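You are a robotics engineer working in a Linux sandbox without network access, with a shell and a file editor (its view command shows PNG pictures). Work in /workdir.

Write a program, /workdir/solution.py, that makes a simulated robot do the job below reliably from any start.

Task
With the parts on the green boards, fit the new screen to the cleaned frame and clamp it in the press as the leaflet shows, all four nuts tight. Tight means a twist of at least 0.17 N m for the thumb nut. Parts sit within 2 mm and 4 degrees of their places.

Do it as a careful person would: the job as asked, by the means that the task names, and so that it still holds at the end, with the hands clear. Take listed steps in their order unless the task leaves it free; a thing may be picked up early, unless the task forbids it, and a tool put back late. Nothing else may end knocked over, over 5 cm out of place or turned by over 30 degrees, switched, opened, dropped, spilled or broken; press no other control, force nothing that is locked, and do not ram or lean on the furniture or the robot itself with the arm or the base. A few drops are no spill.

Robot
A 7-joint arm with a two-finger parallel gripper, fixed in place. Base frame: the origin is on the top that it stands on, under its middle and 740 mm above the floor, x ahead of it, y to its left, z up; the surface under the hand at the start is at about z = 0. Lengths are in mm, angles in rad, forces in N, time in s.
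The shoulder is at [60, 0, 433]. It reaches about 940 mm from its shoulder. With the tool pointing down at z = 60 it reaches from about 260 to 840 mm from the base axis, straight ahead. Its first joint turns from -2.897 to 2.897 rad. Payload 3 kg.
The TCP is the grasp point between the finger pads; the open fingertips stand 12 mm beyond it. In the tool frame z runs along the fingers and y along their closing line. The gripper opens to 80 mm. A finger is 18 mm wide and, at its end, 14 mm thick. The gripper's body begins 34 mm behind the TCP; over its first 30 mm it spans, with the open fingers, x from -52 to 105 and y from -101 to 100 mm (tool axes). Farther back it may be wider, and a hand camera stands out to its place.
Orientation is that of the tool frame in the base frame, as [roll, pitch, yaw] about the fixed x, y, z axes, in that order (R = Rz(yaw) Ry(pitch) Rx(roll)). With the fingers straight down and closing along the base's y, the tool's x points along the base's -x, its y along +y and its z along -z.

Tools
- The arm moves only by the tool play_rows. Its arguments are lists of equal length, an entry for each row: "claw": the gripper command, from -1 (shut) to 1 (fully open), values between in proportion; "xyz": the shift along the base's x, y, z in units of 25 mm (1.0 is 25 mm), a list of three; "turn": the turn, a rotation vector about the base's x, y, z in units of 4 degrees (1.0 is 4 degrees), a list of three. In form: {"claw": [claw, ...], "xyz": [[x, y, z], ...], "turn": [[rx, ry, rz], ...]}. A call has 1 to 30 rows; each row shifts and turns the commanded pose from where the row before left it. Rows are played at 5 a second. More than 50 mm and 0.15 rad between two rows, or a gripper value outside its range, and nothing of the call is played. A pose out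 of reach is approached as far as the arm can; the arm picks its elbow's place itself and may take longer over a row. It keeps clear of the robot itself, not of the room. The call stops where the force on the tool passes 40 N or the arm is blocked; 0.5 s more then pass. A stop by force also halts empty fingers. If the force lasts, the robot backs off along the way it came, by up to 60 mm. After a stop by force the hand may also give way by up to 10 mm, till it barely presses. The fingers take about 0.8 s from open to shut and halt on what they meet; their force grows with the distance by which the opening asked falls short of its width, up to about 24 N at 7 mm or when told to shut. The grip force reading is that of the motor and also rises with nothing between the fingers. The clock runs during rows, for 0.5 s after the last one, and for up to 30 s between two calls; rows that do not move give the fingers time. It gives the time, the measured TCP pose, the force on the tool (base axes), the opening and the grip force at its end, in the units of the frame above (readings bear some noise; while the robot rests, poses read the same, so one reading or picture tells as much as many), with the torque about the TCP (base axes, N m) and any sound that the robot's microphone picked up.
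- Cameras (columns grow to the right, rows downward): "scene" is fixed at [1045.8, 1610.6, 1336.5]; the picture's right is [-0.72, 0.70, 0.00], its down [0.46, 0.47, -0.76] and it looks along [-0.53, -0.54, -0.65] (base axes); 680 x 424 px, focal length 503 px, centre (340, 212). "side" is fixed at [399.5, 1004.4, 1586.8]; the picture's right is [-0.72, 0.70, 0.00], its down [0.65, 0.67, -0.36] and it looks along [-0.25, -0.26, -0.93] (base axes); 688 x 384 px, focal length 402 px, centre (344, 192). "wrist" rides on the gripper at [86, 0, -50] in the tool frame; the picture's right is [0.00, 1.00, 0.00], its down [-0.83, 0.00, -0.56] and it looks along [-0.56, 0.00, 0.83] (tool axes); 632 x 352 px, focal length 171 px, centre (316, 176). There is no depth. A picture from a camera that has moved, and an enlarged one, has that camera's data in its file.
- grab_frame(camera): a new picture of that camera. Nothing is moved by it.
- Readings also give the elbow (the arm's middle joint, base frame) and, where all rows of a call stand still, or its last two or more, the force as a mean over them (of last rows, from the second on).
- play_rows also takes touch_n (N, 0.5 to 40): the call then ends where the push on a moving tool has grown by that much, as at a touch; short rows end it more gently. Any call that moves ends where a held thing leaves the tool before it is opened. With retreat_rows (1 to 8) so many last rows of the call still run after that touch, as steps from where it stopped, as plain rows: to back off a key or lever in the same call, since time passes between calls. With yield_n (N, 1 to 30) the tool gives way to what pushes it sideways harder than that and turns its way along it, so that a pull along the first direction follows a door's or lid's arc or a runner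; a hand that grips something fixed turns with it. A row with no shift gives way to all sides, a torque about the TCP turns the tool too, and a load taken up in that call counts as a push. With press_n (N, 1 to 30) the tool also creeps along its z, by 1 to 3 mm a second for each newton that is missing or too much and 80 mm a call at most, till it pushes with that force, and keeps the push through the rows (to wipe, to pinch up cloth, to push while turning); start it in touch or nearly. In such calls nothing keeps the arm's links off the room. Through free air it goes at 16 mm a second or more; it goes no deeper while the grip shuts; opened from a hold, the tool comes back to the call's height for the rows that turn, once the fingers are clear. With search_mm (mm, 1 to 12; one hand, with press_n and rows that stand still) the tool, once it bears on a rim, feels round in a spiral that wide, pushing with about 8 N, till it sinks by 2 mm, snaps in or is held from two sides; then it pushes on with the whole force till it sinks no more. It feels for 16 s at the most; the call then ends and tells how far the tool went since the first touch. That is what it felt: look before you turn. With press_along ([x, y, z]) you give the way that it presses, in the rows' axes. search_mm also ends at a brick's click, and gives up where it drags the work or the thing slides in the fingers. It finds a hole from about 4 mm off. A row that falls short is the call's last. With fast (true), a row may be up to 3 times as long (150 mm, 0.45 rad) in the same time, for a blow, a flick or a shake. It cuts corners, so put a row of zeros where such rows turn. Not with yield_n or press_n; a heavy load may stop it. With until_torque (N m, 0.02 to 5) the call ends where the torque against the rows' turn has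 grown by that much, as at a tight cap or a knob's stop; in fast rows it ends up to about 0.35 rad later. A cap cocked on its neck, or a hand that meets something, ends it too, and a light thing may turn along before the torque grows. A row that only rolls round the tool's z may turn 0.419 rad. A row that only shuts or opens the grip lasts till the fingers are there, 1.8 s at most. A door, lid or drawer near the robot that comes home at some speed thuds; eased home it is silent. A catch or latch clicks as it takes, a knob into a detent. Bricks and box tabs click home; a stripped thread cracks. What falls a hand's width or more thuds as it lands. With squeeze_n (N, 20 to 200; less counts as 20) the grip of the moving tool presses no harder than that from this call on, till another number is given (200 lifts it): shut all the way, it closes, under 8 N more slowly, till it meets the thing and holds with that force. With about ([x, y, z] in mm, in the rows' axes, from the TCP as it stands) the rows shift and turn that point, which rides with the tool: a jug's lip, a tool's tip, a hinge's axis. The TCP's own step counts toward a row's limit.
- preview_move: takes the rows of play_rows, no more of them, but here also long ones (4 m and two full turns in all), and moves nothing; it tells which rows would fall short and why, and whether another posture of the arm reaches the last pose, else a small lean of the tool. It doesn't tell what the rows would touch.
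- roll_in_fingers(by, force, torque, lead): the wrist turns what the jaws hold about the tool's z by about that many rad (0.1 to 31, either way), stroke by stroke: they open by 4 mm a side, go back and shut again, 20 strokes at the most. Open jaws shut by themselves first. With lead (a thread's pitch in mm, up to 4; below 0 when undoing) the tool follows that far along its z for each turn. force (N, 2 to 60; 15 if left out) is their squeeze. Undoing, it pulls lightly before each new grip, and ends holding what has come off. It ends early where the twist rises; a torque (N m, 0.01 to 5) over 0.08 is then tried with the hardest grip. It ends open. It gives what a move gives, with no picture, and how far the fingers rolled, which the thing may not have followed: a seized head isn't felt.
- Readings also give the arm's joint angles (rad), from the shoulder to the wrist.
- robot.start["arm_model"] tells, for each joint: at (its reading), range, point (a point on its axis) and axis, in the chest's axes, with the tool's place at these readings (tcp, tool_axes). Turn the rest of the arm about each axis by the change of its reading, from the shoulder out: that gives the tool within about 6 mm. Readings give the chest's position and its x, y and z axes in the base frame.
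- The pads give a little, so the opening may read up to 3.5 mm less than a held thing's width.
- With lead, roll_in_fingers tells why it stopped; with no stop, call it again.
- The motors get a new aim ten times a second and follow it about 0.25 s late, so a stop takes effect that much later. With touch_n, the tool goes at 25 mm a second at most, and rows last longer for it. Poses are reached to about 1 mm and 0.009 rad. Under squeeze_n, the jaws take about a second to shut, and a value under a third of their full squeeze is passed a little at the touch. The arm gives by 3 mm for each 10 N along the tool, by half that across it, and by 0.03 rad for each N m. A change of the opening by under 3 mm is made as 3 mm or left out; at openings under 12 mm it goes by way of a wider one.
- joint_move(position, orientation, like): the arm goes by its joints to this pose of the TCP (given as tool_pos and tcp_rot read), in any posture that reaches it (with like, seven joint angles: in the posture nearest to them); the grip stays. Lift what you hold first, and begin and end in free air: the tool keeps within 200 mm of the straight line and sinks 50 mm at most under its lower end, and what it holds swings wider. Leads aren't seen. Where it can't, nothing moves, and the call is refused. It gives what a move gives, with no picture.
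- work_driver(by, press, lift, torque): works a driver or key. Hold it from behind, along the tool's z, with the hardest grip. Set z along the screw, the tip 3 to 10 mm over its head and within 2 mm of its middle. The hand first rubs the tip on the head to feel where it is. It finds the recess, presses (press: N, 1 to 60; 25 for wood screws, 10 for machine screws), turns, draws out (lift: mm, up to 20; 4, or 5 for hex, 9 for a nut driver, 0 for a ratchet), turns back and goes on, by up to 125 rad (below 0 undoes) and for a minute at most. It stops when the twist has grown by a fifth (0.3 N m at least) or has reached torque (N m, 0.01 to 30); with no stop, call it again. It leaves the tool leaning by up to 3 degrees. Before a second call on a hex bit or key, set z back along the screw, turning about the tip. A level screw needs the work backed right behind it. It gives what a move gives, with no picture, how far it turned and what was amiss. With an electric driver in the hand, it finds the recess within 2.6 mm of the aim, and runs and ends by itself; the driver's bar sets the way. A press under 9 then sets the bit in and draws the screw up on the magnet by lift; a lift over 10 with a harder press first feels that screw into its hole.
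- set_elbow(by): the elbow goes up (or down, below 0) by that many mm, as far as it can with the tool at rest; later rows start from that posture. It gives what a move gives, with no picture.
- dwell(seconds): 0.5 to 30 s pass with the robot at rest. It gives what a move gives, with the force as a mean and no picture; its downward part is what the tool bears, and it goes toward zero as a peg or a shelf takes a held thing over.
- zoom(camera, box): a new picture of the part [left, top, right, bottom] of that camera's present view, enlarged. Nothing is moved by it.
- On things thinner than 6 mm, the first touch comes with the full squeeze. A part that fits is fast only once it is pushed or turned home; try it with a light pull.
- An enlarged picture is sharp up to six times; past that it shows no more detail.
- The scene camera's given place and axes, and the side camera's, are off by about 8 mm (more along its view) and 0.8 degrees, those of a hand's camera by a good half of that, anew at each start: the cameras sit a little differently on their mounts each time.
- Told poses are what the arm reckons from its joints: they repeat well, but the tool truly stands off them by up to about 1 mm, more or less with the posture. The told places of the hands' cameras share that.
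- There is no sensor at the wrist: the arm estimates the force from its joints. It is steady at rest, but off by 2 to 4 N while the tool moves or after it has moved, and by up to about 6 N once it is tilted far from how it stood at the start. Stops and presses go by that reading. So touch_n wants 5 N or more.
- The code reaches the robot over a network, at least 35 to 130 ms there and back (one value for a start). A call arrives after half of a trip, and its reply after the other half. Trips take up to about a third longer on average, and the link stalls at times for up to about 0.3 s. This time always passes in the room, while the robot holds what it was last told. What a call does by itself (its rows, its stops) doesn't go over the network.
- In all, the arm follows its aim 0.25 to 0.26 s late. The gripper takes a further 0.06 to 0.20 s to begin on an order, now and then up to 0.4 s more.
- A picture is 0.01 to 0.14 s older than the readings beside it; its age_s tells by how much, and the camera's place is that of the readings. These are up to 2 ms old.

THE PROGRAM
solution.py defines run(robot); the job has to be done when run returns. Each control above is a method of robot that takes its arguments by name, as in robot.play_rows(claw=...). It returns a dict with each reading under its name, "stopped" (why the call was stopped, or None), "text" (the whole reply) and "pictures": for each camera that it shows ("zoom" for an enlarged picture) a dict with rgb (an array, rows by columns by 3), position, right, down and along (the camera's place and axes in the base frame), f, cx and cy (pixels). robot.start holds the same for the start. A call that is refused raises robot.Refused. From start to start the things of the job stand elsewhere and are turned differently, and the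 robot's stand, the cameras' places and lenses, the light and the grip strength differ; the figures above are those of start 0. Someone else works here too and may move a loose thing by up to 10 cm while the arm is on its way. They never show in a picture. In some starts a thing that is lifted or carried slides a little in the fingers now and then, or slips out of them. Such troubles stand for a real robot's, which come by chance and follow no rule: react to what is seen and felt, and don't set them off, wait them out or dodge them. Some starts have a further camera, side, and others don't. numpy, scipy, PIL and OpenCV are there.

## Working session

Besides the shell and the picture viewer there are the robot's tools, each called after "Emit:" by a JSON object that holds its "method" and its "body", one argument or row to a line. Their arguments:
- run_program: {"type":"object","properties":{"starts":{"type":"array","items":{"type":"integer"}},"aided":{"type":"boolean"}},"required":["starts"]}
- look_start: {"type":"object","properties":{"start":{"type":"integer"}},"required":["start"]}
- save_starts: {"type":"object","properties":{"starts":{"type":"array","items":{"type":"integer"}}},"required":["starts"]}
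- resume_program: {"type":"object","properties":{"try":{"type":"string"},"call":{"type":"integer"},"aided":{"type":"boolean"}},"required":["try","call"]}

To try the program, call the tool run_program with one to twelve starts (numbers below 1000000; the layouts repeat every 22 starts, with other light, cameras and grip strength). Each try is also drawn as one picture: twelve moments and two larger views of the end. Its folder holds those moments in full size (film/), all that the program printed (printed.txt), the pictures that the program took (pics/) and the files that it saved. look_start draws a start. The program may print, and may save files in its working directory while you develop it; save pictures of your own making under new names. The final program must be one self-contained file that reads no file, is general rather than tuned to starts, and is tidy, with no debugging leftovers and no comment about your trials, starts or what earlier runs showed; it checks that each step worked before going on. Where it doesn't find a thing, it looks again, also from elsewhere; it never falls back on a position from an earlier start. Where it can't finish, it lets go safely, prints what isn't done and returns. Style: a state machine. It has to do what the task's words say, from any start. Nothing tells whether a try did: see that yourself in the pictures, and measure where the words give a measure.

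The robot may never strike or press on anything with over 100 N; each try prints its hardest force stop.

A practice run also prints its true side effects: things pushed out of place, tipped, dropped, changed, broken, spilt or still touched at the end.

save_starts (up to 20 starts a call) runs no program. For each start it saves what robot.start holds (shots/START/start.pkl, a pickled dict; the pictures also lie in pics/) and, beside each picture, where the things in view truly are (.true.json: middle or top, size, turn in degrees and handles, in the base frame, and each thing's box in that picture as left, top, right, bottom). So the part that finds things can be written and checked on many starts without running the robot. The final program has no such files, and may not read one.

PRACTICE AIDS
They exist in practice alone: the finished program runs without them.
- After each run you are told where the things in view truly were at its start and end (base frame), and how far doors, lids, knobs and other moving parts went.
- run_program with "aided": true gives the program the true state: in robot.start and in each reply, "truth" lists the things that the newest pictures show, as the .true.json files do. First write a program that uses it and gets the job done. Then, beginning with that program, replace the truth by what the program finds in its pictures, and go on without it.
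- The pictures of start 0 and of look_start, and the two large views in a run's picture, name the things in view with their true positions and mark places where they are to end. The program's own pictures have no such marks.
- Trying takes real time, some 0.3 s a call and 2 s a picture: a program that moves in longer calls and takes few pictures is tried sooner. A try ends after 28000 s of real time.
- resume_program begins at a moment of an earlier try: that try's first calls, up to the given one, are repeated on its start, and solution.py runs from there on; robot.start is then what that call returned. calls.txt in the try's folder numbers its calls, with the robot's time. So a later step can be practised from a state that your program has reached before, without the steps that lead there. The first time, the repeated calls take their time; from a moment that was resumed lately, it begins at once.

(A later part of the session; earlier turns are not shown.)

Emit:
{"method": "run_program", "body": {
  "starts": [0,1,4,6,7,8,9,10,11,16,17,18],
  "aided": true
}}

```text
start 0: the program ran to its end; ended at 1097 s after 758 calls; force stops 0; side effects: none; picture: runs/031_start0/film.png
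truly, at the start (base frame, mm): cleaned phone frame middle [680.0, 449.0, 17.0], turned -140.0 degrees; selfie camera middle [399.0, 128.0, 15.0], turned -135.0 degrees; earpiece middle [364.0, 93.0, 15.0], turned -135.0 degrees; replacement screen middle [730.0, 390.0, 14.0], turned -140.0 degrees; pressure pad middle [535.0, -5.0, 17.0], turned -45.0 degrees; press plate middle [802.0, 364.0, 29.0], turned -122.0 degrees; end stop middle [487.0, 237.0, 9.0], turned -176.0 degrees; end stop middle [451.0, -63.0, 13.0], turned 85.0 degrees; stop sleeve middle [528.0, 278.0, 8.0], turned -15.0 degrees; stop sleeve middle [609.0, 43.0, 8.0], turned 64.0 degrees; stop sleeve middle [478.0, 144.0, 8.0], turned -2.0 degrees; stop sleeve middle [615.0, 104.0, 8.0], turned -170.0 degrees; thumb nut middle [720.0, 110.0, 8.0], turned -21.0 degrees; thumb nut middle [772.0, 155.0, 8.0], turned -173.0 degrees; thumb nut middle [540.0, 346.0, 8.0], turned -110.0 degrees; thumb nut middle [437.0, 180.0, 12.0], turned -47.0 degrees
truly, at the end (base frame, mm): cleaned phone frame middle [680.0, 449.0, 17.0], turned -140.0 degrees; replacement screen middle [730.0, 390.0, 14.0], turned -140.0 degrees; pressure pad middle [535.0, -5.0, 17.0], turned -45.0 degrees; press plate middle [483.0, 458.0, 16.0], turned -134.0 degrees; end stop middle [487.0, 237.0, 9.0], turned -176.0 degrees; end stop middle [414.0, 304.0, 7.0], turned 180.0 degrees; stop sleeve middle [528.0, 278.0, 8.0], turned -15.0 degrees; stop sleeve middle [609.0, 43.0, 8.0], turned 64.0 degrees; stop sleeve middle [478.0, 144.0, 8.0], turned -2.0 degrees; stop sleeve middle [615.0, 104.0, 8.0], turned -170.0 degrees; thumb nut middle [720.0, 110.0, 8.0], turned -21.0 degrees; thumb nut middle [772.0, 155.0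, 8.0], turned -173.0 degrees; thumb nut middle [540.0, 346.0, 8.0], turned -110.0 degrees; thumb nut middle [395.0, 390.0, 8.0], turned -23.0 degrees; narrow green parts board middle [744.0, 373.0, 7.0], turned -140.0 degrees; wide green parts board middle [448.0, 9.0, 7.0], turned -135.0 degrees
531 Trouble: there is no clear way
peak 276 calls 758 cpu 457 t 1093.5

start 1: the program ran to its end; ended at 542 s after 376 calls; force stops 0; side effects: none; picture: runs/031_start1/film.png
truly, at the start (base frame, mm): cleaned phone frame middle [625.0, 561.0, 17.0], turned -126.0 degrees; earpiece middle [389.0, 196.0, 15.0], turned -133.0 degrees; fingerprint reader middle [481.0, 34.0, 7.0], turned 109.0 degrees; replacement screen middle [688.0, 514.0, 14.0], turned -126.0 degrees; pressure pad middle [563.0, 104.0, 17.0], turned -43.0 degrees; press plate middle [719.0, 394.0, 28.0], turned 68.0 degrees; end stop middle [486.0, 464.0, 9.0], turned -66.0 degrees; end stop middle [451.0, 69.0, 14.0], turned -26.0 degrees; stop sleeve middle [589.0, -9.0, 8.0], turned 79.0 degrees; stop sleeve middle [386.0, 351.0, 8.0], turned -46.0 degrees; stop sleeve middle [493.0, 410.0, 8.0], turned -82.0 degrees; stop sleeve middle [442.0, 268.0, 13.0], turned 81.0 degrees; thumb nut middle [554.0, 358.0, 8.0], turned 75.0 degrees; thumb nut middle [685.0, 183.0, 8.0], turned 19.0 degrees; thumb nut middle [274.0, 225.0, 8.0], turned 77.0 degrees; thumb nut middle [658.0, -74.0, 8.0], turned 157.0 degrees
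truly, at the end (base frame, mm): cleaned phone frame middle [625.0, 561.0, 17.0], turned -126.0 degrees; selfie camera middle [423.0, 232.0, 15.0], turned -133.0 degrees; earpiece middle [389.0, 196.0, 15.0], turned -133.0 degrees; fingerprint reader middle [481.0, 34.0, 7.0], turned 109.0 degrees; replacement screen middle [688.0, 514.0, 14.0], turned -126.0 degrees; pressure pad middle [563.0, 104.0, 17.0], turned -43.0 degrees; press plate middle [332.0, 432.0, 16.0], turned 46.0 degrees; end stop middle [486.0, 464.0, 9.0], turned -66.0 degrees; end stop middle [451.0, 69.0, 14.0], turned -26.0 degrees; stop sleeve middle [386.0, 351.0, 8.0], turned -46.0 degrees; stop sleeve middle [493.0, 410.0, 8.0], turned -82.0 degrees; stop sleeve middle [442.0, 268.0, 13.0], turned 81.0 degrees; thumb nut middle [685.0, 183.0, 8.0], turned 19.0 degrees; thumb nut middle [274.0, 225.0, 8.0], turned 77.0 degrees; thumb nut middle [468.0, 177.0, 13.0], turned 117.0 degrees; wide green parts board middle [475.0, 115.0, 7.0], turned -133.0 degrees
peak 224 calls 376 cpu 259 t 539.3

start 4: the program ran to its end; ended at 574 s after 376 calls; force stops 0; side effects: none; picture: runs/031_start4/film.png
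truly, at the start (base frame, mm): cleaned phone frame middle [625.0, 434.0, 17.0], turned -149.0 degrees; selfie camera middle [293.0, 93.0, 15.0], turned -135.0 degrees; fingerprint reader middle [453.0, 26.0, 2.0], turned -97.0 degrees; replacement screen middle [666.0, 368.0, 21.0], turned -148.0 degrees; pressure pad middle [429.0, -40.0, 17.0], turned -45.0 degrees; press plate middle [776.0, 362.0, 23.0], turned 113.0 degrees; end stop middle [559.0, 50.0, 9.0], turned 98.0 degrees; end stop middle [398.0, -124.0, 14.0], turned 115.0 degrees; stop sleeve middle [397.0, 235.0, 8.0], turned -90.0 degrees; stop sleeve middle [355.0, 134.0, 8.0], turned 118.0 degrees; stop sleeve middle [320.0, 82.0, 13.0], turned 133.0 degrees; thumb nut middle [647.0, 137.0, 8.0], turned 129.0 degrees; thumb nut middle [391.0, 67.0, 10.0], turned 69.0 degrees; thumb nut middle [510.0, -8.0, 8.0], turned 11.0 degrees; thumb nut middle [254.0, 192.0, 8.0], turned 168.0 degrees; camera glass middle [283.0, -233.0, 15.0], turned -135.0 degrees
truly, at the end (base frame, mm): cleaned phone frame middle [625.0, 434.0, 17.0], turned -149.0 degrees; replacement screen middle [666.0, 367.0, 14.0], turned -149.0 degrees; pressure pad middle [429.0, -40.0, 17.0], turned -45.0 degrees; press plate middle [444.0, 351.0, 16.0], turned 135.0 degrees; end stop middle [559.0, 50.0, 9.0], turned 98.0 degrees; end stop middle [398.0, -124.0, 14.0], turned 115.0 degrees; thumb nut middle [647.0, 137.0, 8.0], turned 129.0 degrees; thumb nut middle [359.0, 284.0, 8.0], turned 156.0 degrees; thumb nut middle [510.0, -8.0, 8.0], turned 11.0 degrees; thumb nut middle [254.0, 192.0, 8.0], turned 168.0 degrees; wide green parts board middle [342.0, -26.0, 7.0], turned -135.0 degrees; narrow green parts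 board middle [677.0, 349.0, 7.0], turned -149.0 degrees
peak 216 calls 376 cpu 266 t 571.5

start 6: the program ran to its end; ended at 581 s after 355 calls; force stops 0; side effects: none; picture: runs/031_start6/film.png
truly, at the start (base frame, mm): cleaned phone frame middle [657.0, 547.0, 17.0], turned -133.0 degrees; fingerprint reader middle [354.0, 234.0, 2.0], turned -148.0 degrees; replacement screen middle [714.0, 494.0, 14.0], turned -133.0 degrees; pressure pad middle [535.0, 66.0, 17.0], turned -45.0 degrees; press plate middle [756.0, 465.0, 30.0], turned 49.0 degrees; end stop middle [530.0, -74.0, 9.0], turned -161.0 degrees; end stop middle [649.0, 142.0, 9.0], turned -95.0 degrees; stop sleeve middle [433.0, 353.0, 8.0], turned 45.0 degrees; stop sleeve middle [283.0, 97.0, 7.0], turned -49.0 degrees; stop sleeve middle [435.0, 252.0, 8.0], turned 144.0 degrees; stop sleeve middle [602.0, 84.0, 8.0], turned -29.0 degrees; thumb nut middle [544.0, 364.0, 8.0], turned 13.0 degrees; thumb nut middle [462.0, 278.0, 8.0], turned -44.0 degrees; thumb nut middle [285.0, 245.0, 8.0], turned -146.0 degrees; thumb nut middle [363.0, 304.0, 8.0], turned 14.0 degrees
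truly, at the end (base frame, mm): cleaned phone frame middle [657.0, 547.0, 17.0], turned -133.0 degrees; selfie camera middle [400.0, 199.0, 15.0], turned -135.0 degrees; earpiece middle [364.0, 163.0, 15.0], turned -135.0 degrees; fingerprint reader middle [354.0, 234.0, 2.0], turned -148.0 degrees; replacement screen middle [714.0, 494.0, 14.0], turned -133.0 degrees; pressure pad middle [535.0, 66.0, 17.0], turned -45.0 degrees; press plate middle [339.0, 429.0, 16.0], turned -135.0 degrees; end stop middle [530.0, -74.0, 9.0], turned -161.0 degrees; end stop middle [649.0, 142.0, 9.0], turned -95.0 degrees; stop sleeve middle [433.0, 353.0, 8.0], turned 45.0 degrees; stop sleeve middle [478.0, 412.0, 8.0], turned 157.0 degrees; stop sleeve middle [435.0, 252.0, 8.0], turned 144.0 degrees; thumb nut middle [544.0, 364.0, 8.0], turned 13.0 degrees; thumb nut middle [462.0, 278.0, 8.0], turned -44.0 degrees; thumb nut middle [285.0, 245.0, 8.0], turned -146.0 degrees; thumb nut middle [363.0, 304.0, 8.0], turned 14.0 degrees
85 Trouble: something is in the way
251 Trouble: the part has left the fingers
peak 214 calls 355 cpu 266 t 578.1

start 7: the program ran to its end; ended at 719 s after 417 calls; force stops 0; side effects: none; picture: runs/031_start7/film.png
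truly, at the start (base frame, mm): cleaned phone frame middle [663.0, 550.0, 17.0], turned -138.0 degrees; selfie camera middle [364.0, 234.0, 15.0], turned -135.0 degrees; earpiece middle [329.0, 199.0, 15.0], turned -135.0 degrees; replacement screen middle [715.0, 492.0, 14.0], turned -138.0 degrees; pressure pad middle [500.0, 101.0, 17.0], turned -45.0 degrees; press plate middle [691.0, 382.0, 29.0], turned -174.0 degrees; end stop middle [516.0, 175.0, 8.0], turned -144.0 degrees; end stop middle [555.0, -83.0, 9.0], turned 142.0 degrees; stop sleeve middle [455.0, 73.0, 13.0], turned -69.0 degrees; stop sleeve middle [339.0, 124.0, 13.0], turned -119.0 degrees; stop sleeve middle [277.0, 93.0, 7.0], turned 136.0 degrees; thumb nut middle [534.0, 470.0, 8.0], turned -112.0 degrees; thumb nut middle [634.0, 163.0, 8.0], turned 151.0 degrees; thumb nut middle [409.0, 365.0, 8.0], turned -5.0 degrees; thumb nut middle [286.0, 254.0, 8.0], turned -99.0 degrees; wide green parts board middle [412.0, 115.0, 7.0], turned -135.0 degrees
truly, at the end (base frame, mm): cleaned phone frame middle [663.0, 550.0, 17.0], turned -138.0 degrees; selfie camera middle [364.0, 234.0, 15.0], turned -135.0 degrees; earpiece middle [329.0, 199.0, 15.0], turned -135.0 degrees; replacement screen middle [715.0, 492.0, 14.0], turned -139.0 degrees; pressure pad middle [500.0, 101.0, 17.0], turned -45.0 degrees; press plate middle [423.0, 493.0, 16.0], turned -105.0 degrees; end stop middle [313.0, 382.0, 7.0], turned 135.0 degrees; end stop middle [555.0, -83.0, 9.0], turned 142.0 degrees; thumb nut middle [534.0, 470.0, 8.0], turned -112.0 degrees; thumb nut middle [634.0, 163.0, 8.0], turned 151.0 degrees; thumb nut middle [409.0, 365.0, 8.0], turned -5.0 degrees; wide green parts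 board middle [412.0, 115.0, 7.0], turned -135.0 degrees; narrow green parts board middle [729.0, 475.0, 7.0], turned -138.0 degrees; green main board middle [272.0, 32.0, 15.0], turned -135.0 degrees
132 Trouble: the end stop isn't where it was
peak 228 calls 417 cpu 345 t 713.9

start 8: the program ran to its end; ended at 1933 s after 1533 calls; force stops 1, the hardest at 40 N; side effects: none; picture: runs/031_start8/film.png
truly, at the start (base frame, mm): cleaned phone frame middle [223.0, 739.0, 17.0], turned -92.0 degrees; selfie camera middle [192.0, 323.0, 15.0], turned -90.0 degrees; earpiece middle [192.0, 273.0, 15.0], turned -90.0 degrees; replacement screen middle [300.0, 737.0, 14.0], turned -92.0 degrees; pressure pad middle [382.0, 325.0, 17.0], turned 0.0 degrees; press plate middle [381.0, 780.0, 29.0], turned -148.0 degrees; end stop middle [212.0, 420.0, 9.0], turned -50.0 degrees; end stop middle [317.0, 248.0, 14.0], turned -77.0 degrees; stop sleeve middle [269.0, 610.0, 7.0], turned 74.0 degrees; thumb nut middle [216.0, 534.0, 8.0], turned 146.0 degrees; thumb nut middle [394.0, 527.0, 8.0], turned -141.0 degrees; thumb nut middle [402.0, 450.0, 8.0], turned 110.0 degrees; wide green parts board middle [310.0, 273.0, 7.0], turned -90.0 degrees; leaflet middle [579.0, 525.0, 133.0], turned -90.0 degrees; board cover plate middle [308.0, 85.0, 14.0], turned -88.0 degrees; green main board middle [238.0, 91.0, 15.0], turned -88.0 degrees
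truly, at the end (base frame, mm): cleaned phone frame middle [222.0, 739.0, 17.0], turned -92.0 degrees; fingerprint reader middle [383.0, 96.0, 7.0], turned -158.0 degrees; replacement screen middle [300.0, 737.0, 14.0], turned -92.0 degrees; pressure pad middle [382.0, 325.0, 17.0], turned 0.0 degrees; press plate middle [48.0, 603.0, 16.0], turned -122.0 degrees; end stop middle [212.0, 420.0, 9.0], turned -50.0 degrees; end stop middle [317.0, 248.0, 14.0], turned -77.0 degrees; thumb nut middle [216.0, 534.0, 8.0], turned 146.0 degrees; thumb nut middle [394.0, 527.0, 8.0], turned -141.0 degrees; thumb nut middle [402.0, 450.0, 8.0], turned 110.0 degrees; stripped phone middle [295.0, -115.0, 19.0], turned -90.0 degrees; slim battery middle [255.0, -293.0, 15.0], turned -90.0 degrees; large blue parts board middle [310.0, -345.0, 11.0], turned -90.0 degrees; dock cover plate middle [321.0, 28.0, 14.0], turned -88.0 degrees; chip shield middle [248.0, 31.0, 13.0], turned -88.0 degrees; wide camera middle [205.0, 17.0, 17.0], turned -88.0 degrees
364 Trouble: the fingers didn't get down beside the sleeve
388 Trouble: a move fell short
509 Trouble: a move fell short
548 Trouble: a move fell short
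683 Trouble: a move fell short
694 Trouble: a move fell short
932 Trouble: the sleeve isn't where it was
987 Trouble: a move fell short
1169 Trouble: there is no clear way
1200 Trouble: a move fell short
1223 Trouble: the sleeve isn't where it was
1403 Trouble: a move fell short
1473 Trouble: a move was stopped in row 1: the force on the tool passed its limit at 40 N (the readings are from after the stop); the commanded pose is now the measured one
1532 Trouble: the sleeve isn't where it was
1532 Not done: the sleeve, the plate, the thumb nut, the thumb nut, the thumb nut, the thumb nut, the last tightening of the nuts
peak 288 calls 1533 cpu 841 t 1932.6

start 9: the program ran to its end; ended at 3250 s after 2530 calls; force stops 0; side effects: none; picture: runs/031_start9/film.png
truly, at the start (base frame, mm): cleaned phone frame middle [571.0, 475.0, 17.0], turned -135.0 degrees; earpiece middle [293.0, 93.0, 15.0], turned -135.0 degrees; replacement screen middle [626.0, 420.0, 14.0], turned -135.0 degrees; pressure pad middle [465.0, -5.0, 17.0], turned -45.0 degrees; press plate middle [660.0, 376.0, 30.0], turned -6.0 degrees; end stop middle [334.0, -7.0, 14.0], turned -172.0 degrees; end stop middle [619.0, 88.0, 9.0], turned 125.0 degrees; stop sleeve middle [385.0, -146.0, 7.0], turned -57.0 degrees; stop sleeve middle [256.0, 225.0, 8.0], turned -162.0 degrees; stop sleeve middle [526.0, -153.0, 8.0], turned -146.0 degrees; stop sleeve middle [472.0, 331.0, 8.0], turned -109.0 degrees; thumb nut middle [665.0, 138.0, 8.0], turned -53.0 degrees; thumb nut middle [398.0, 181.0, 8.0], turned 125.0 degrees; thumb nut middle [449.0, 214.0, 8.0], turned 97.0 degrees; thumb nut middle [343.0, 84.0, 13.0], turned -61.0 degrees; wide green parts board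 middle [377.0, 9.0, 7.0], turned -135.0 degrees
truly, at the end (base frame, mm): cleaned phone frame middle [571.0, 475.0, 17.0], turned -135.0 degrees; replacement screen middle [626.0, 420.0, 14.0], turned -135.0 degrees; pressure pad middle [465.0, -5.0, 17.0], turned -45.0 degrees; press plate middle [417.0, 517.0, 16.0], turned -135.0 degrees; end stop middle [334.0, -7.0, 14.0], turned -172.0 degrees; end stop middle [619.0, 88.0, 9.0], turned 125.0 degrees; thumb nut middle [665.0, 138.0, 8.0], turned -53.0 degrees; thumb nut middle [398.0, 181.0, 8.0], turned 125.0 degrees; thumb nut middle [449.0, 214.0, 8.0], turned 97.0 degrees; thumb nut middle [343.0, 84.0, 13.0], turned -61.0 degrees; narrow green parts board middle [642.0, 405.0, 7.0], turned -135.0 degrees; leaflet middle [737.0, -4.0, 133.0], turned -133.0 degrees; scrap tray middle [923.0, 746.0, 12.0], turned -135.0 degrees
85 Trouble: the part has left the fingers
125 Trouble: something is in the way
460 Trouble: the part has left the fingers
808 Trouble: no sleeve is to be found
1054 Trouble: no sleeve is to be found
1298 Trouble: no sleeve is to be found
1538 Trouble: no sleeve is to be found
1781 Trouble: a move fell short
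1896 Trouble: a move fell short
2023 Trouble: a move fell short
2060 Trouble: a move fell short
2174 Trouble: a move fell short
2214 Trouble: a move fell short
2253 Trouble: a move fell short
2328 Trouble: a move fell short
2362 Trouble: a move fell short
2408 Trouble: a move fell short
2483 Trouble: a move fell short
2502 Trouble: a move fell short
2529 Trouble: a move fell short
2529 Not done: the sleeve, the plate, the thumb nut, the thumb nut, the thumb nut, the thumb nut, the last tightening of the nuts
peak 490 calls 2530 cpu 1388 t 3250.1

start 10: the program ran to its end; ended at 468 s after 314 calls; force stops 0; side effects: none; picture: runs/031_start10/film.png
truly, at the start (base frame, mm): cleaned phone frame middle [177.0, 783.0, 17.0], turned -90.0 degrees; replacement screen middle [255.0, 782.0, 15.0], turned -90.0 degrees; pressure pad middle [332.0, 375.0, 17.0], turned 0.0 degrees; press plate middle [303.0, 713.0, 29.0], turned 88.0 degrees; end stop middle [484.0, 299.0, 9.0], turned 60.0 degrees; end stop middle [43.0, 381.0, 9.0], turned -176.0 degrees; stop sleeve middle [13.0, 533.0, 8.0], turned -124.0 degrees; stop sleeve middle [157.0, 495.0, 8.0], turned 160.0 degrees; stop sleeve middle [91.0, 447.0, 8.0], turned -132.0 degrees; thumb nut middle [375.0, 315.0, 13.0], turned 106.0 degrees; thumb nut middle [383.0, 604.0, 8.0], turned 53.0 degrees; thumb nut middle [278.0, 312.0, 13.0], turned 74.0 degrees
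truly, at the end (base frame, mm): cleaned phone frame middle [177.0, 783.0, 17.0], turned -90.0 degrees; fingerprint reader middle [106.0, 599.0, 2.0], turned 125.0 degrees; replacement screen middle [256.0, 783.0, 14.0], turned -90.0 degrees; pressure pad middle [332.0, 375.0, 17.0], turned 0.0 degrees; press plate middle [-9.0, 630.0, 16.0], turned -180.0 degrees; end stop middle [484.0, 299.0, 9.0], turned 60.0 degrees; end stop middle [43.0, 381.0, 9.0], turned -176.0 degrees; stop sleeve middle [157.0, 495.0, 8.0], turned 160.0 degrees; stop sleeve middle [340.0, 514.0, 8.0], turned -27.0 degrees; thumb nut middle [375.0, 315.0, 13.0], turned 106.0 degrees; thumb nut middle [383.0, 604.0, 8.0], turned 53.0 degrees; thumb nut middle [278.0, 312.0, 13.0], turned 74.0 degrees; thumb nut middle [276.0, 260.0, 13.0], turned 149.0 degrees; wide green parts board middle [260.0, 323.0, 7.0], turned -90.0 degrees; leaflet middle [529.0, 575.0, 133.0], turned -90.0 degrees; board cover plate middle [290.0, 157.0, 14.0], turned -90.0 degrees
7 Trouble: it found no way there; nothing moved
171 Trouble: the earpiece isn't felt where it was seen
peak 223 calls 313 cpu 245 t 463.6

start 11: the program ran to its end; ended at 2250 s after 3574 calls; force stops 0; side effects: none; picture: runs/031_start11/film.png
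truly, at the start (base frame, mm): cleaned phone frame middle [563.0, 472.0, 17.0], turned -120.0 degrees; selfie camera middle [364.0, 163.0, 15.0], turned -135.0 degrees; earpiece middle [329.0, 128.0, 15.0], turned -135.0 degrees; replacement screen middle [630.0, 433.0, 14.0], turned -120.0 degrees; pressure pad middle [500.0, 30.0, 17.0], turned -45.0 degrees; press plate middle [761.0, 448.0, 25.0], turned -100.0 degrees; end stop middle [627.0, 162.0, 9.0], turned 129.0 degrees; end stop middle [526.0, -120.0, 9.0], turned -40.0 degrees; stop sleeve middle [591.0, 118.0, 8.0], turned 26.0 degrees; stop sleeve middle [387.0, 243.0, 8.0], turned -51.0 degrees; stop sleeve middle [649.0, 88.0, 8.0], turned 3.0 degrees; thumb nut middle [342.0, 329.0, 8.0], turned -60.0 degrees; thumb nut middle [445.0, 251.0, 8.0], turned -50.0 degrees; thumb nut middle [299.0, 370.0, 8.0], turned 139.0 degrees; thumb nut middle [602.0, 60.0, 8.0], turned 114.0 degrees; camera glass middle [341.0, -170.0, 15.0], turned -133.0 degrees
truly, at the end (base frame, mm): cleaned phone frame middle [563.0, 472.0, 17.0], turned -120.0 degrees; replacement screen middle [630.0, 433.0, 14.0], turned -120.0 degrees; pressure pad middle [500.0, 30.0, 17.0], turned -45.0 degrees; press plate middle [407.0, 472.0, 16.0], turned -135.0 degrees; end stop middle [627.0, 162.0, 9.0], turned 129.0 degrees; end stop middle [526.0, -120.0, 9.0], turned -40.0 degrees; stop sleeve middle [591.0, 118.0, 8.0], turned 26.0 degrees; stop sleeve middle [649.0, 88.0, 8.0], turned 3.0 degrees; thumb nut middle [342.0, 329.0, 8.0], turned -60.0 degrees; thumb nut middle [445.0, 251.0, 8.0], turned -50.0 degrees; thumb nut middle [299.0, 370.0, 8.0], turned 139.0 degrees; thumb nut middle [602.0, 60.0, 8.0],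 turned 114.0 degrees; camera glass middle [341.0, -170.0, 15.0], turned -133.0 degrees; board cover plate middle [300.0, -104.0, 14.0], turned -132.0 degrees; wide green parts board middle [412.0, 45.0, 7.0], turned -135.0 degrees; dock cover plate middle [269.0, -152.0, 14.0], turned -133.0 degrees
308 Trouble: the sleeve isn't where it was
341 Trouble: a move fell short
660 Trouble: a move fell short
757 Trouble: a move fell short
977 Trouble: a move fell short
1071 Trouble: a move fell short
1184 Trouble: a move fell short
1428 Trouble: a move fell short
1873 Trouble: a move fell short
2148 Trouble: a move fell short
2204 Trouble: a move fell short
2395 Trouble: a move fell short
2868 Trouble: a move fell short
2942 Trouble: a move fell short
3263 Trouble: a move fell short
3573 Trouble: a move fell short
3573 Not done: the sleeve, the plate, the thumb nut, the thumb nut, the thumb nut, the thumb nut, the last tightening of the nuts
peak 214 calls 3574 cpu 1515 t 2250.4

start 16: the program ran to its end; ended at 799 s after 554 calls; force stops 0; side effects: none; picture: runs/031_start16/film.png
truly, at the start (base frame, mm): cleaned phone frame middle [139.0, 791.0, 17.0], turned -103.0 degrees; fingerprint reader middle [362.0, 128.0, 7.0], turned -127.0 degrees; replacement screen middle [215.0, 774.0, 14.0], turned -103.0 degrees; pressure pad middle [393.0, 324.0, 17.0], turned 1.0 degrees; press plate middle [187.0, 489.0, 22.0], turned 99.0 degrees; end stop middle [372.0, 412.0, 8.0], turned 160.0 degrees; end stop middle [251.0, 346.0, 14.0], turned 80.0 degrees; stop sleeve middle [424.0, 419.0, 8.0], turned -145.0 degrees; stop sleeve middle [433.0, 557.0, 8.0], turned -155.0 degrees; stop sleeve middle [246.0, 308.0, 13.0], turned -98.0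 degrees; thumb nut middle [455.0, 227.0, 13.0], turned 129.0 degrees; thumb nut middle [365.0, 468.0, 8.0], turned -105.0 degrees; wide green parts board middle [322.0, 270.0, 7.0], turned -89.0 degrees; camera glass middle [399.0, 85.0, 15.0], turned -83.0 degrees; board cover plate middle [322.0, 98.0, 14.0], turned -83.0 degrees; green main board middle [251.0, 97.0, 15.0], turned -83.0 degrees
truly, at the end (base frame, mm): cleaned phone frame middle [139.0, 791.0, 17.0], turned -103.0 degrees; selfie camera middle [203.0, 317.0, 15.0], turned -89.0 degrees; earpiece middle [204.0, 267.0, 15.0], turned -89.0 degrees; replacement screen middle [215.0, 774.0, 14.0], turned -103.0 degrees; pressure pad middle [393.0, 324.0, 17.0], turned 1.0 degrees; press plate middle [36.0, 530.0, 16.0], turned 90.0 degrees; end stop middle [179.0, 520.0, 7.0], turned 0.0 degrees; end stop middle [251.0, 346.0, 14.0], turned 80.0 degrees; stop sleeve middle [424.0, 419.0, 8.0], turned -145.0 degrees; stop sleeve middle [433.0, 557.0, 8.0], turned -155.0 degrees; stop sleeve middle [181.0, 348.0, 13.0], turned -115.0 degrees; stop sleeve middle [246.0, 308.0, 13.0], turned -98.0 degrees; thumb nut middle [455.0, 227.0, 13.0], turned 129.0 degrees; thumb nut middle [38.0, 399.0, 8.0], turned 81.0 degrees; thumb nut middle [365.0, 468.0, 8.0], turned -105.0 degrees; thumb nut middle [132.0, 353.0, 8.0], turned -42.0 degrees
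peak 259 calls 554 cpu 457 t 795.7

start 17: the program ran to its end; ended at 456 s after 284 calls; force stops 0; side effects: none; picture: runs/031_start17/film.png
truly, at the start (base frame, mm): cleaned phone frame middle [130.0, 732.0, 17.0], turned -79.0 degrees; replacement screen middle [206.0, 748.0, 14.0], turned -79.0 degrees; pressure pad middle [391.0, 321.0, 17.0], turned 0.0 degrees; press plate middle [291.0, 803.0, 29.0], turned 112.0 degrees; end stop middle [259.0, 250.0, 14.0], turned 33.0 degrees; end stop middle [445.0, 209.0, 14.0], turned -174.0 degrees; stop sleeve middle [137.0, 524.0, 8.0], turned 129.0 degrees; stop sleeve middle [81.0, 364.0, 8.0], turned 134.0 degrees; thumb nut middle [126.0, 297.0, 8.0], turned -46.0 degrees; thumb nut middle [144.0, 441.0, 8.0], turned -23.0 degrees; thumb nut middle [423.0, 540.0, 8.0], turned -56.0 degrees; thumb nut middle [400.0, 446.0, 8.0], turned -136.0 degrees
truly, at the end (base frame, mm): cleaned phone frame middle [129.0, 732.0, 17.0], turned -79.0 degrees; replacement screen middle [206.0, 748.0, 14.0], turned -79.0 degrees; pressure pad middle [391.0, 321.0, 17.0], turned 0.0 degrees; press plate middle [25.0, 597.0, 16.0], turned 121.0 degrees; end stop middle [259.0, 250.0, 14.0], turned 33.0 degrees; end stop middle [445.0, 209.0, 14.0], turned -174.0 degrees; stop sleeve middle [137.0, 524.0, 8.0], turned 129.0 degrees; stop sleeve middle [81.0, 364.0, 8.0], turned 134.0 degrees; thumb nut middle [126.0, 297.0, 8.0], turned -46.0 degrees; thumb nut middle [144.0, 441.0, 8.0], turned -23.0 degrees; thumb nut middle [423.0, 540.0, 8.0], turned -56.0 degrees; thumb nut middle [400.0, 446.0, 8.0], turned -136.0 degrees; wide green parts board middle [318.0, 269.0, 7.0], turned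 -90.0 degrees; narrow green parts board middle [228.0, 752.0, 7.0], turned -79.0 degrees
peak 217 calls 284 cpu 235 t 452.7

start 18: the program ran to its end; ended at 701 s after 183 calls; force stops 0; side effects: none; picture: runs/031_start18/film.png
truly, at the start (base frame, mm): cleaned phone frame middle [628.0, 438.0, 17.0], turned -112.0 degrees; fingerprint reader middle [327.0, 190.0, 5.0], turned 49.0 degrees; replacement screen middle [700.0, 409.0, 21.0], turned -112.0 degrees; pressure pad middle [480.0, 38.0, 17.0], turned -47.0 degrees; press plate middle [762.0, 462.0, 27.0], turned -106.0 degrees; end stop middle [322.0, 26.0, 14.0], turned 166.0 degrees; end stop middle [293.0, 93.0, 14.0], turned -2.0 degrees; stop sleeve middle [540.0, 318.0, 8.0], turned -118.0 degrees; stop sleeve middle [498.0, 370.0, 8.0], turned 12.0 degrees; stop sleeve middle [453.0, 231.0, 8.0], turned 97.0 degrees; stop sleeve middle [548.0, 98.0, 8.0], turned 87.0 degrees; thumb nut middle [426.0, 265.0, 8.0], turned 148.0 degrees; thumb nut middle [644.0, 126.0, 8.0], turned 134.0 degrees; thumb nut middle [425.0, 139.0, 13.0], turned -60.0 degrees; thumb nut middle [318.0, 299.0, 8.0], turned 137.0 degrees
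truly, at the end (base frame, mm): cleaned phone frame middle [628.0, 438.0, 17.0], turned -112.0 degrees; replacement screen middle [700.0, 409.0, 21.0], turned -112.0 degrees; pressure pad middle [480.0, 38.0, 17.0], turned -47.0 degrees; press plate middle [762.0, 462.0, 27.0], turned -106.0 degrees; thumb nut middle [426.0, 265.0, 8.0], turned 148.0 degrees; thumb nut middle [318.0, 299.0, 8.0], turned 137.0 degrees; narrow green parts board middle [720.0, 400.0, 7.0], turned -112.0 degrees; leaflet middle [785.0, 63.0, 133.0], turned -135.0 degrees
70 Trouble: there is no way to take hold of the plate
77 Trouble: there is no way to take hold of the plate
84 Trouble: there is no way to take hold of the plate
91 Trouble: there is no way to take hold of the plate
98 Trouble: there is no way to take hold of the plate
105 Trouble: there is no way to take hold of the plate
112 Trouble: there is no way to take hold of the plate
119 Trouble: there is no way to take hold of the plate
126 Trouble: there is no way to take hold of the plate
133 Trouble: there is no way to take hold of the plate
140 Trouble: there is no way to take hold of the plate
147 Trouble: there is no way to take hold of the plate
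154 Trouble: there is no way to take hold of the plate
161 Trouble: there is no way to take hold of the plate
168 Trouble: there is no way to take hold of the plate
175 Trouble: there is no way to take hold of the plate
182 Trouble: there is no way to take hold of the plate
182 Not done: the end stop, the end stop, the frame, the fingerprint reader, the earpiece, the selfie camera, the screen, the pad, the sleeve, the sleeve, the sleeve, the sleeve, the plate, the thumb nut, the thumb nut, the thumb nut, the thumb nut, the last tightening of the nuts
peak 204 calls 183 cpu 874 t 701.0
```

```bash
cd /workdir && cat S && ./S 031_start8 330 720 | cut -c1-220
```

```text
#!/bin/bash
awk -v a=${2:-0} -v b=${3:-99999} '$1>=a && $1<=b' /workdir/runs/$1/said.txt | grep -E "${4:-.}" | cut -c1-${W:-160}
 339 L30  survey 16
 339 L30  leads sleeve [0.94, 0.92, 0.92, 0.91, 0.9, 0.9, 0.89]
 347 L30  examine sleeve [316.1 -74.7  15.2] -> [313.8 -85.7  14.7] tilt 90 belief 0.33 T[-44.8,695.7,,-7.7] t90 y0
 355 L31  examine sleeve [313.8 -85.7  14.7] -> [314.2 -85.3  14.5] tilt 90 belief 0.35 T[-45.2,695.3,,-7.5] t90 y0
 355 L32  plan sleeve cost 32.5 w 16.0 gap 4 [-10.6   0.7   0.1] lean 0 0
 356 L32    spot [-50.4 210.7 -11.9] tilt 90
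 361 L32    pre [ 0.6 -1.0  0.2] belief 0.32 T[-45.9,696.3,,-7.5] t90 y0
 364 L33    at [ 0.2 -0.6 -5.8] [-1.7 -0.8  4.3]
 364 L33  >> Trouble: the fingers didn't get down beside the sleeve
 364 L33    in state pick
 375 L33  examine sleeve [314.2 -85.3  14.5] -> [313.1 -85.5  16.4] tilt 90 belief 0.36 T[-44.1,695.5,,-9.4] t90 y0
 385 L34  examine sleeve [313.1 -85.5  16.4] -> [312.7 -84.9  14.4] tilt 90 belief 0.32 T[-43.7,694.9,,-7.4] t90 y0
 388 L35  >> Trouble: a move fell short
 388 L35    in state locate
 388 L35  leads sleeve [0.92, 0.92, 0.91, 0.9, 0.9, 0.89, 0.88]
 398 L35  examine sleeve [251.0  29.4  11.7] -> [247.8  30.2   9.5] tilt 90 belief 0.24 T[,21.2,579.8,,-2.5] t90 y0
 408 L36  examine sleeve [247.8  30.2   9.5] -> [249.4  31.2  11.6] tilt 90 belief 0.21 T[,19.6,578.8,,-4.6] t90 y0
 408 L37  leads sleeve [0.92, 0.91, 0.9, 0.9, 0.89, 0.88, 0.88]
 509 L37  >> Trouble: a move fell short
 509 L37    in state locate
 509 L37  leads sleeve [0.91, 0.9, 0.9, 0.89, 0.88, 0.88, 0.88]
 518 L37  examine sleeve [295.9  92.8   7.3] -> [295.4  97.4  12.5] tilt 90 belief 0.26 T[-26.4,512.6,,-5.5] t90 y0
 527 L38  examine sleeve [295.4  97.4  12.5] -> [295.0  98.0  11.1] tilt 90 belief 0.19 T[-26.0,512.0,,-4.1] t90 y0
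 527 L39  leads sleeve [0.9, 0.9, 0.89, 0.88, 0.88, 0.88, 0.87]
 536 L39  examine sleeve [ 275.5 -100.3   17.0] -> [ 274.4 -100.2   19.5] tilt 90 belief 0.24 T[,-5.4,710.2,-12.5] t90 y0
 546 L40  examine sleeve [ 274.4 -100.2   19.5] -> [275.3 -98.7  12.8] tilt 90 belief 0.21 T[,-6.3,708.7,,-5.8] t90 y0
 548 L41  >> Trouble: a move fell short
 548 L41    in state locate
 548 L41  leads sleeve [0.9, 0.89, 0.88, 0.88, 0.88, 0.87, 0.87]
 622 L41  leads sleeve [0.89, 0.88, 0.88, 0.88, 0.87, 0.87, 0.87]
 683 L41  >> Trouble: a move fell short
 683 L41    in state locate
 683 L41  leads sleeve [0.88, 0.88, 0.88, 0.87, 0.87, 0.87, 0.85]
 691 L41  examine sleeve [275.5 -70.6  16.1] -> [272.6 -69.8  19.3] tilt 90 belief 0.16 T[,-3.6,679.8,-12.3] t90 y0
 691 L42  leads sleeve [0.88, 0.88, 0.87, 0.87, 0.87, 0.85, 0.84]
 694 L42  >> Trouble: a move fell short
 694 L42    in state locate
 694 L42  leads sleeve [0.88, 0.87, 0.87, 0.85, 0.84, 0.84, 0.83]
```

```bash
cd /workdir && ./S 031_start11 270 700 | cut -c1-220 | head -90
```

```text
 270 L20    down [ 0.4 -0.4  0.5] [-0.7 -0.4  0.9]
 292 L20  examine sleeve [370.5 282.7   8.0] -> [371.2 281.6   8.4] tilt 0 belief 0.57 T[-0.2,,2.4,-0.4] t0 y0
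 292 L21  plan sleeve cost 0.0 w 14 gap 4 [ 0.0 -0.0 12.0] lean 0 0
 293 L21    cannot visit
 293 L21  plan sleeve cost 0.0 w 14 gap 4 [-0.0 -0.0 12.0] lean 0 0
 294 L21    cannot visit
 294 L21  plan sleeve cost 0.0 w 14 gap 4 [ 0.0 -0.0 12.0] lean 0 0
 295 L21    cannot visit
 295 L21  plan sleeve cost 0.0 w 14 gap 4 [ 0.0 -0.0 12.0] lean 0 0
 296 L21    cannot visit
 296 L21  plan sleeve cost 0.0 w 14 gap 4 [-0.0 -0.0 12.0] lean 0 0
 297 L21    cannot visit
 297 L21  plan sleeve cost 0.0 w 14 gap 4 [ 0.0 -0.0 12.0] lean 0 0
 298 L21    cannot visit
 298 L21  plan sleeve cost 0.0 w 14 gap 4 [ 0.0 -0.0 12.0] lean 0 0
 299 L21    cannot visit
 299 L21  plan sleeve cost 0.0 w 14 gap 4 [-0.0 -0.0 12.0] lean 0 0
 300 L21    cannot visit
 300 L21  plan sleeve cost 0.0 w 14 gap 4 [ 0.0 -0.0 12.0] lean 0 0
 301 L21    cannot visit
 301 L21  plan sleeve cost 0.0 w 14 gap 4 [ 0.0 -0.0 12.0] lean 0 0
 302 L21    cannot visit
 302 L21  plan sleeve cost 0.0 w 14 gap 4 [-0.0 -0.0 12.0] lean 0 0
 303 L21    spot [-31.8 243.1 -12.2] tilt 0
 308 L21    pre [-0.2 -0.3 -0.0] belief 0.04 T[17.0,80.6,-0.4] t0 y0
 308 L22  >> Trouble: the sleeve isn't where it was
 308 L22    in state pick
 335 L22  examine sleeve [371.2 281.6   8.4] -> [379.1 291.5  17.1] tilt 41 belief 0.07 T[,8.9,70.5,-9.1] t0 y0
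 341 L23  >> Trouble: a move fell short
 341 L23    in state locate
 341 L23  leads sleeve [0.95, 0.92, 0.88, 0.87, 0.85, 0.83, 0.82]
 493 L23  leads sleeve [0.92, 0.88, 0.87, 0.85, 0.83, 0.82, 0.81]
 660 L23  >> Trouble: a move fell short
 660 L23    in state locate
 660 L23  leads sleeve [0.88, 0.87, 0.85, 0.83, 0.82, 0.81, 0.78]
```

```bash
cd /workdir && cat calls.py; ./S 031_start11 200 295 | cut -c1-200; python3 calls.py 031_start11 270 310 | cut -c1-330
```

```text
import pickle,sys
C=pickle.load(open(f'/workdir/runs/{sys.argv[1]}/log.pkl','rb'))['calls']
a=int(sys.argv[2]); b=int(sys.argv[3]) if len(sys.argv)>3 else None
for c in (C[a:b] if a<0 else [c for c in C if a<=c[0]<=(b or a)]): print(c[0],c[1],c[2] if c[1]!='zoom' else '',c[3],' | '.join(l.replace('joint angles','q').replace('tool_pos','p').replace('tcp_rot','r').replace('ft_force','F') for l in c[4].split('\n') if not l.startswith(('chest','elbow','joints allow','ft_torque','stops so')))[:420] if c[1]!='zoom' else '')
 200 L14  examine pad [501.6  29.0  12.2] -> [499.8  29.1  16.6] tilt 0 belief 0.96 T[0.2,0.9,0.4] t0 y0
 200 L15  plan pad cost 3.5 w 52 gap 4 [-32.0   0.0  10.7] lean 0 0
 201 L15    DRY ready pad
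 201 L15  STEP 8 sleeve 
 201 L15  leads sleeve [1.22, 1.22, 1.12, 0.99, 0.95, 0.92, 0.88]
 210 L15  examine sleeve [648.7  86.2   9.9] -> [649.0  86.6   7.6] tilt 0 belief 0.71 T[0.0,1.4,0.4] t0 y0
 210 L16  plan sleeve cost 0.0 w 14 gap 4 [-0.0  0.0 12.0] lean 0 0
 211 L16    DRY ready sleeve
 211 L16  STEP 9 sleeve 
 211 L16  leads sleeve [1.22, 1.12, 0.99, 0.95, 0.92, 0.88, 0.87]
 218 L16  examine sleeve [590.5 115.9   9.9] -> [591.0 116.4   9.2] tilt 0 belief 0.65 T[-0.0,,1.6,-1.2] t0 y0
 218 L17  plan sleeve cost 0.0 w 14 gap 4 [ 0.0 -0.0 12.0] lean 0 0
 219 L17    DRY ready sleeve
 219 L17  STEP 10 sleeve 
 219 L17  leads sleeve [1.12, 0.99, 0.95, 0.92, 0.88, 0.87, 0.85]
 227 L17  examine sleeve [260.7 130.2   7.3] -> [261.0 129.8   8.7] tilt 0 belief 0.67 T[,0.0,,1.2,-0.7] t0 y0
 227 L18  plan sleeve cost 0.7 w 14 gap 4 [ 2.4  3.2 12.0] lean 0 0
 228 L18    DRY ready sleeve
 228 L18  STEP 11 sleeve 
 228 L18  leads sleeve [0.99, 0.95, 0.92, 0.88, 0.87, 0.85, 0.83]
 243 L18  examine sleeve [387.6 241.7   7.3] -> [387.2 241.7   8.5] tilt 0 belief 0.66 T[-0.2,,1.3,-0.5] t0 y0
 243 L19  plan sleeve cost 0.0 w 14 gap 4 [-0.0 -0.0 12.0] lean 0 0
 244 L19    cannot visit
 244 L19  plan sleeve cost 0.0 w 14 gap 4 [ 0.0 -0.0 12.0] lean 0 0
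 245 L19    cannot visit
 245 L19  plan sleeve cost 0.1 w 14 gap 4 [-0.0 -0.0 12.0] lean 0 0
 246 L19    cannot visit
 246 L19  plan sleeve cost 0.0 w 14 gap 4 [-0.0 -0.0 12.0] lean 0 0
 247 L19    cannot visit
 247 L19  plan sleeve cost 0.0 w 14 gap 4 [ 0.0 -0.0 12.0] lean 0 0
 248 L19    cannot visit
 248 L19  plan sleeve cost 0.1 w 14 gap 4 [-0.0 -0.0 12.0] lean 0 0
 249 L19    cannot visit
 249 L19  plan sleeve cost 0.0 w 14 gap 4 [-0.0 -0.0 12.0] lean 0 0
 250 L19    cannot visit
 250 L19  plan sleeve cost 0.0 w 14 gap 4 [ 0.0 -0.0 12.0] lean 0 0
 251 L19    cannot visit
 251 L19  plan sleeve cost 0.1 w 14 gap 4 [-0.0 -0.0 12.0] lean 0 0
 252 L19    cannot visit
 252 L19  plan sleeve cost 0.0 w 14 gap 4 [-0.0 -0.0 12.0] lean 0 0
 253 L19    spot [-91.8 183.1 -12.2] tilt 0
 257 L19    pre [-0.5  0.0 -0.1] belief 0.47 T[,0.3,,1.3,-0.5] t0 y0
 262 L20    at [-0.9 -0.0 -0.3] [-1.0  0.5 -0.4]
 263 L20    shut 12.6 [-0.9  0.1 -0.2] [-1.2  0.3 -0.2]
 270 L20    down [ 0.4 -0.4  0.5] [-0.7 -0.4  0.9]
 292 L20  examine sleeve [370.5 282.7   8.0] -> [371.2 281.6   8.4] tilt 0 belief 0.57 T[-0.2,,2.4,-0.4] t0 y0
 292 L21  plan sleeve cost 0.0 w 14 gap 4 [ 0.0 -0.0 12.0] lean 0 0
 293 L21    cannot visit
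 293 L21  plan sleeve cost 0.0 w 14 gap 4 [-0.0 -0.0 12.0] lean 0 0
 294 L21    cannot visit
 294 L21  plan sleeve cost 0.0 w 14 gap 4 [ 0.0 -0.0 12.0] lean 0 0
 295 L21    cannot visit
 295 L21  plan sleeve cost 0.0 w 14 gap 4 [ 0.0 -0.0 12.0] lean 0 0
270 play_rows {'touch_n': 6.0} 4 t: 442.4 | p: [371.2, 283.1, 20.7] | r: [-3.141, 0.0, -1.958] | F: [-0.7, -0.4, 0.9] | opening: 12.6 | finger_force: 23.3 | q: [0.548, 0.925, 0.323, 1.951, 2.4, -0.386, -2.875] | stopped in row 4: the force on the tool changed by as much as was asked; the commanded pose now lies on the row's line
271 play_rows {} 1 t: 443.6 | p: [371.3, 283.1, 20.6] | r: [-3.141, 0.0, -1.958] | F: [-0.5, -0.4, 0.5] | mean force: [-0.59, -0.44, 0.59] | opening: 17.3 | finger_force: 0.1 | q: [0.548, 0.925, 0.323, 1.951, 2.4, -0.386, -2.875]
272 play_rows {} 2 t: 444.6 | p: [371.0, 283.4, 35.1] | r: [-3.14, 0.0, -1.958] | F: [-1.2, -0.7, -1.0] | opening: 17.3 | finger_force: 0.1 | q: [0.527, 0.892, 0.347, 1.974, 2.402, -0.405, -2.876]
273 preview_move {} 15 would fall short: row 13, 14, 15 (row 13: joint 5, 6 at its end (1 is at the shoulder); short by 39.0 mm and 0.0 rad; another posture of the arm reaches the last pose)
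274 preview_move {} 15 would fall short: row 3, 4, 5, 6, 7, 13, 14, 15 (row 3: joint 6, 7 at its end (1 is at the shoulder); short by 15.0 mm and 0.105 rad; another posture of the arm reaches the last pose)
275 preview_move {} 15 would fall short: row 13, 14, 15 (row 13: joint 5, 6 at its end (1 is at the shoulder); short by 49.0 mm and 0.017 rad; another posture of the arm reaches the last pose)
276 preview_move {} 16 would fall short: row 4, 5, 6, 7, 8, 9, 14, 15, 16 (row 4: joint 6, 7 at its end (1 is at the shoulder); short by 30.0 mm and 0.401 rad; another posture of the arm reaches the last pose)
277 preview_move {} 16 would fall short: row 14, 15, 16 (row 14: joint 5, 6 at its end (1 is at the shoulder); short by 30.0 mm and 0.017 rad; another posture of the arm reaches the last pose)
278 preview_move {} 17 would fall short: row 4, 5, 6, 7, 8, 9, 10, 11, 12, 13, 14, 15, 16, 17 (row 4: joint 6, 7 at its end (1 is at the shoulder); short by 13.0 mm and 0.262 rad; another posture of the arm reaches the last pose)
279 preview_move {} 15 would fall short: row 8, 9, 10, 11, 12 (row 8: joint 5, 6 at its end (1 is at the shoulder); short by 20.0 mm and 0.017 rad; another posture of the arm reaches the last pose)
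280 preview_move {} 15 would fall short: row 8, 9, 10, 11, 12, 13, 14, 15 (row 8: joint 5, 6 at its end (1 is at the shoulder); short by 67.0 mm and 0.017 rad; another posture of the arm reaches the last pose)
281 preview_move {} 15 would fall short: row 13, 14, 15 (row 13: joint 5, 6 at its end (1 is at the shoulder); short by 70.0 mm and 0.0 rad; another posture of the arm reaches the last pose)
282 preview_move {} 15 every row is in reach
283 play_rows {} 1 t: 449.0 | p: [370.8, 282.9, 72.6] | r: [-3.14, 0.0, -1.958] | F: [-1.1, -0.8, -0.2] | opening: 17.3 | finger_force: 0.1 | q: [0.459, 0.808, 0.419, 2.025, 2.41, -0.459, -2.89]
284 play_rows {} 5 t: 450.6 | p: [362.2, 284.7, 113.8] | r: [-3.14, 0.0, -1.429] | F: [0.0, -0.7, 1.9] | opening: 17.3 | finger_force: 0.1 | q: [0.318, 0.745, 0.607, 2.105, 2.3, -0.55, -3.302]
285 set_elbow {'by': 200} 0 t: 451.8 | p: [362.0, 284.7, 113.4] | r: [-3.14, -0.002, -1.435] | F: [-0.2, -1.0, 2.1] | opening: 17.3 | finger_force: 0.1 | q: [0.44, 0.707, 0.45, 2.07, 2.508, -0.503, -3.485] | out of reach, approached as far as the arm can: row 1
286 zoom  0 
287 play_rows {} 3 t: 453.3 | p: [285.7, 368.4, 113.6] | r: [3.135, 0.001, -1.435] | F: [-1.1, -3.3, 0.1] | opening: 17.3 | finger_force: 0.1 | q: [0.639, 0.763, 0.531, 2.011, 2.436, -0.56, -3.182]
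288 set_elbow {'by': 200} 0 t: 454.5 | p: [285.9, 368.4, 113.5] | r: [3.135, 0.001, -1.435] | F: [-1.0, -3.4, 0.6] | opening: 17.3 | finger_force: 0.1 | q: [0.78, 0.726, 0.337, 1.974, 2.695, -0.517, -3.414] | out of reach, approached as far as the arm can: row 1
289 zoom  0 
290 play_rows {} 3 t: 455.9 | p: [235.4, 266.7, 113.8] | r: [-3.138, 0.001, -1.436] | F: [-0.3, -1.8, 0.2] | opening: 17.3 | finger_force: 0.1 | q: [0.754, 0.511, 0.396, 2.443, 2.41, -0.288, -3.033]
291 set_elbow {'by': 200} 0 t: 456.9 | p: [235.3, 267.5, 113.4] | r: [-3.14, -0.002, -1.437] | F: [-0.4, -1.9, -0.2] | opening: 17.3 | finger_force: 0.1 | q: [0.752, 0.517, 0.398, 2.438, 2.412, -0.293, -3.037] | out of reach, approached as far as the arm can: row 1
292 zoom  0 
293 preview_move {} 12 would fall short: row 4, 5, 6, 7, 8, 9, 10, 11, 12 (row 4: joint 6, 7 at its end (1 is at the shoulder); short by 44.0 mm and 0.332 rad; another posture of the arm reaches the last pose)
294 preview_move {} 15 would fall short: row 11, 12, 13, 14, 15 (row 11: joint 5, 6 at its end (1 is at the shoulder); short by 34.0 mm and 0.279 rad; another posture of the arm reaches the last pose)
295 preview_move {} 11 would fall short: row 8, 9, 10, 11 (row 8: joint 6, 7 at its end (1 is at the shoulder); short by 130.0 mm and 0.052 rad; another posture of the arm reaches the last pose)
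296 preview_move {} 14 would fall short: row 4, 5, 6, 7, 8, 9, 10, 11, 12, 13, 14 (row 4: joint 6, 7 at its end (1 is at the shoulder); short by 44.0 mm and 0.332 rad; another posture of the arm reaches the last pose)
297 preview_move {} 13 would fall short: row 11, 12, 13 (row 11: joint 5, 6 at its end (1 is at the shoulder); short by 37.0 mm and 0.297 rad; another posture of the arm reaches the last pose)
298 preview_move {} 11 would fall short: row 8, 9, 10, 11 (row 8: joint 6, 7 at its end (1 is at the shoulder); short by 56.0 mm and 0.454 rad; another posture of the arm reaches the last pose)
299 preview_move {} 16 would fall short: row 4, 5, 6, 7, 8, 9, 10, 12, 13, 14, 15, 16 (row 4: joint 6, 7 at its end (1 is at the shoulder); short by 44.0 mm and 0.332 rad; another posture of the arm reaches the last pose)
300 preview_move {} 13 would fall short: row 11, 12, 13 (row 11: joint 5, 6 at its end (1 is at the shoulder); short by 69.0 mm and 0.401 rad; another posture of the arm reaches the last pose)
301 preview_move {} 13 would fall short: row 10, 11, 12, 13 (row 10: joint 5, 6 at its end (1 is at the shoulder); short by 33.0 mm and 0.471 rad; another posture of the arm reaches the last pose)
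302 preview_move {} 14 would fall short: row 4, 5, 6, 7, 8, 9 (row 4: joint 6, 7 at its end (1 is at the shoulder); short by 44.0 mm and 0.332 rad; another posture of the arm reaches the last pose)
303 preview_move {} 13 every row is in reach
304 play_rows {} 12 t: 468.0 | p: [371.6, 280.7, 71.6] | r: [3.139, 0.003, -2.939] | F: [-0.2, -1.0, 0.1] | opening: 17.3 | finger_force: 0.1 | q: [0.524, 0.794, 0.325, 2.005, 2.564, -0.428, -2.056]
305 set_elbow {'by': 200} 0 t: 468.9 | p: [371.4, 281.0, 71.8] | r: [3.138, 0.003, -2.938] | F: [-0.5, -0.6, 0.1] | opening: 17.3 | finger_force: 0.2 | q: [0.524, 0.792, 0.325, 2.005, 2.564, -0.428, -2.056] | out of reach, approached as far as the arm can: row 1
306 play_rows {} 1 t: 469.9 | p: [371.3, 281.0, 71.8] | r: [3.138, 0.003, -2.938] | F: [-0.5, -0.6, 0.0] | mean force: [-0.5, -0.56, 0.09] | opening: 21.4 | finger_force: 0.1 | q: [0.524, 0.794, 0.325, 2.005, 2.564, -0.428, -2.056]
307 play_rows {} 1 t: 470.8 | p: [371.3, 282.4, 45.8] | r: [-3.137, 0.0, -2.938] | F: [0.6, -0.1, -2.3] | opening: 21.4 | finger_force: 0.1 | q: [0.557, 0.86, 0.298, 1.967, 2.532, -0.407, -2.021]
308 zoom  0 
309 play_rows {} 3 t: 472.1 | p: [371.4, 281.8, 66.5] | r: [-3.137, 0.0, -2.938] | F: [0.2, 0.7, -1.2] | opening: 21.4 | finger_force: 0.0 | q: [0.525, 0.813, 0.332, 1.995, 2.534, -0.435, -2.026]
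310 preview_move {} 15 would fall short: row 13, 14, 15 (row 13: joint 5, 6 at its end (1 is at the shoulder); short by 66.0 mm and 0.017 rad; another posture of the arm reaches the last pose)
```

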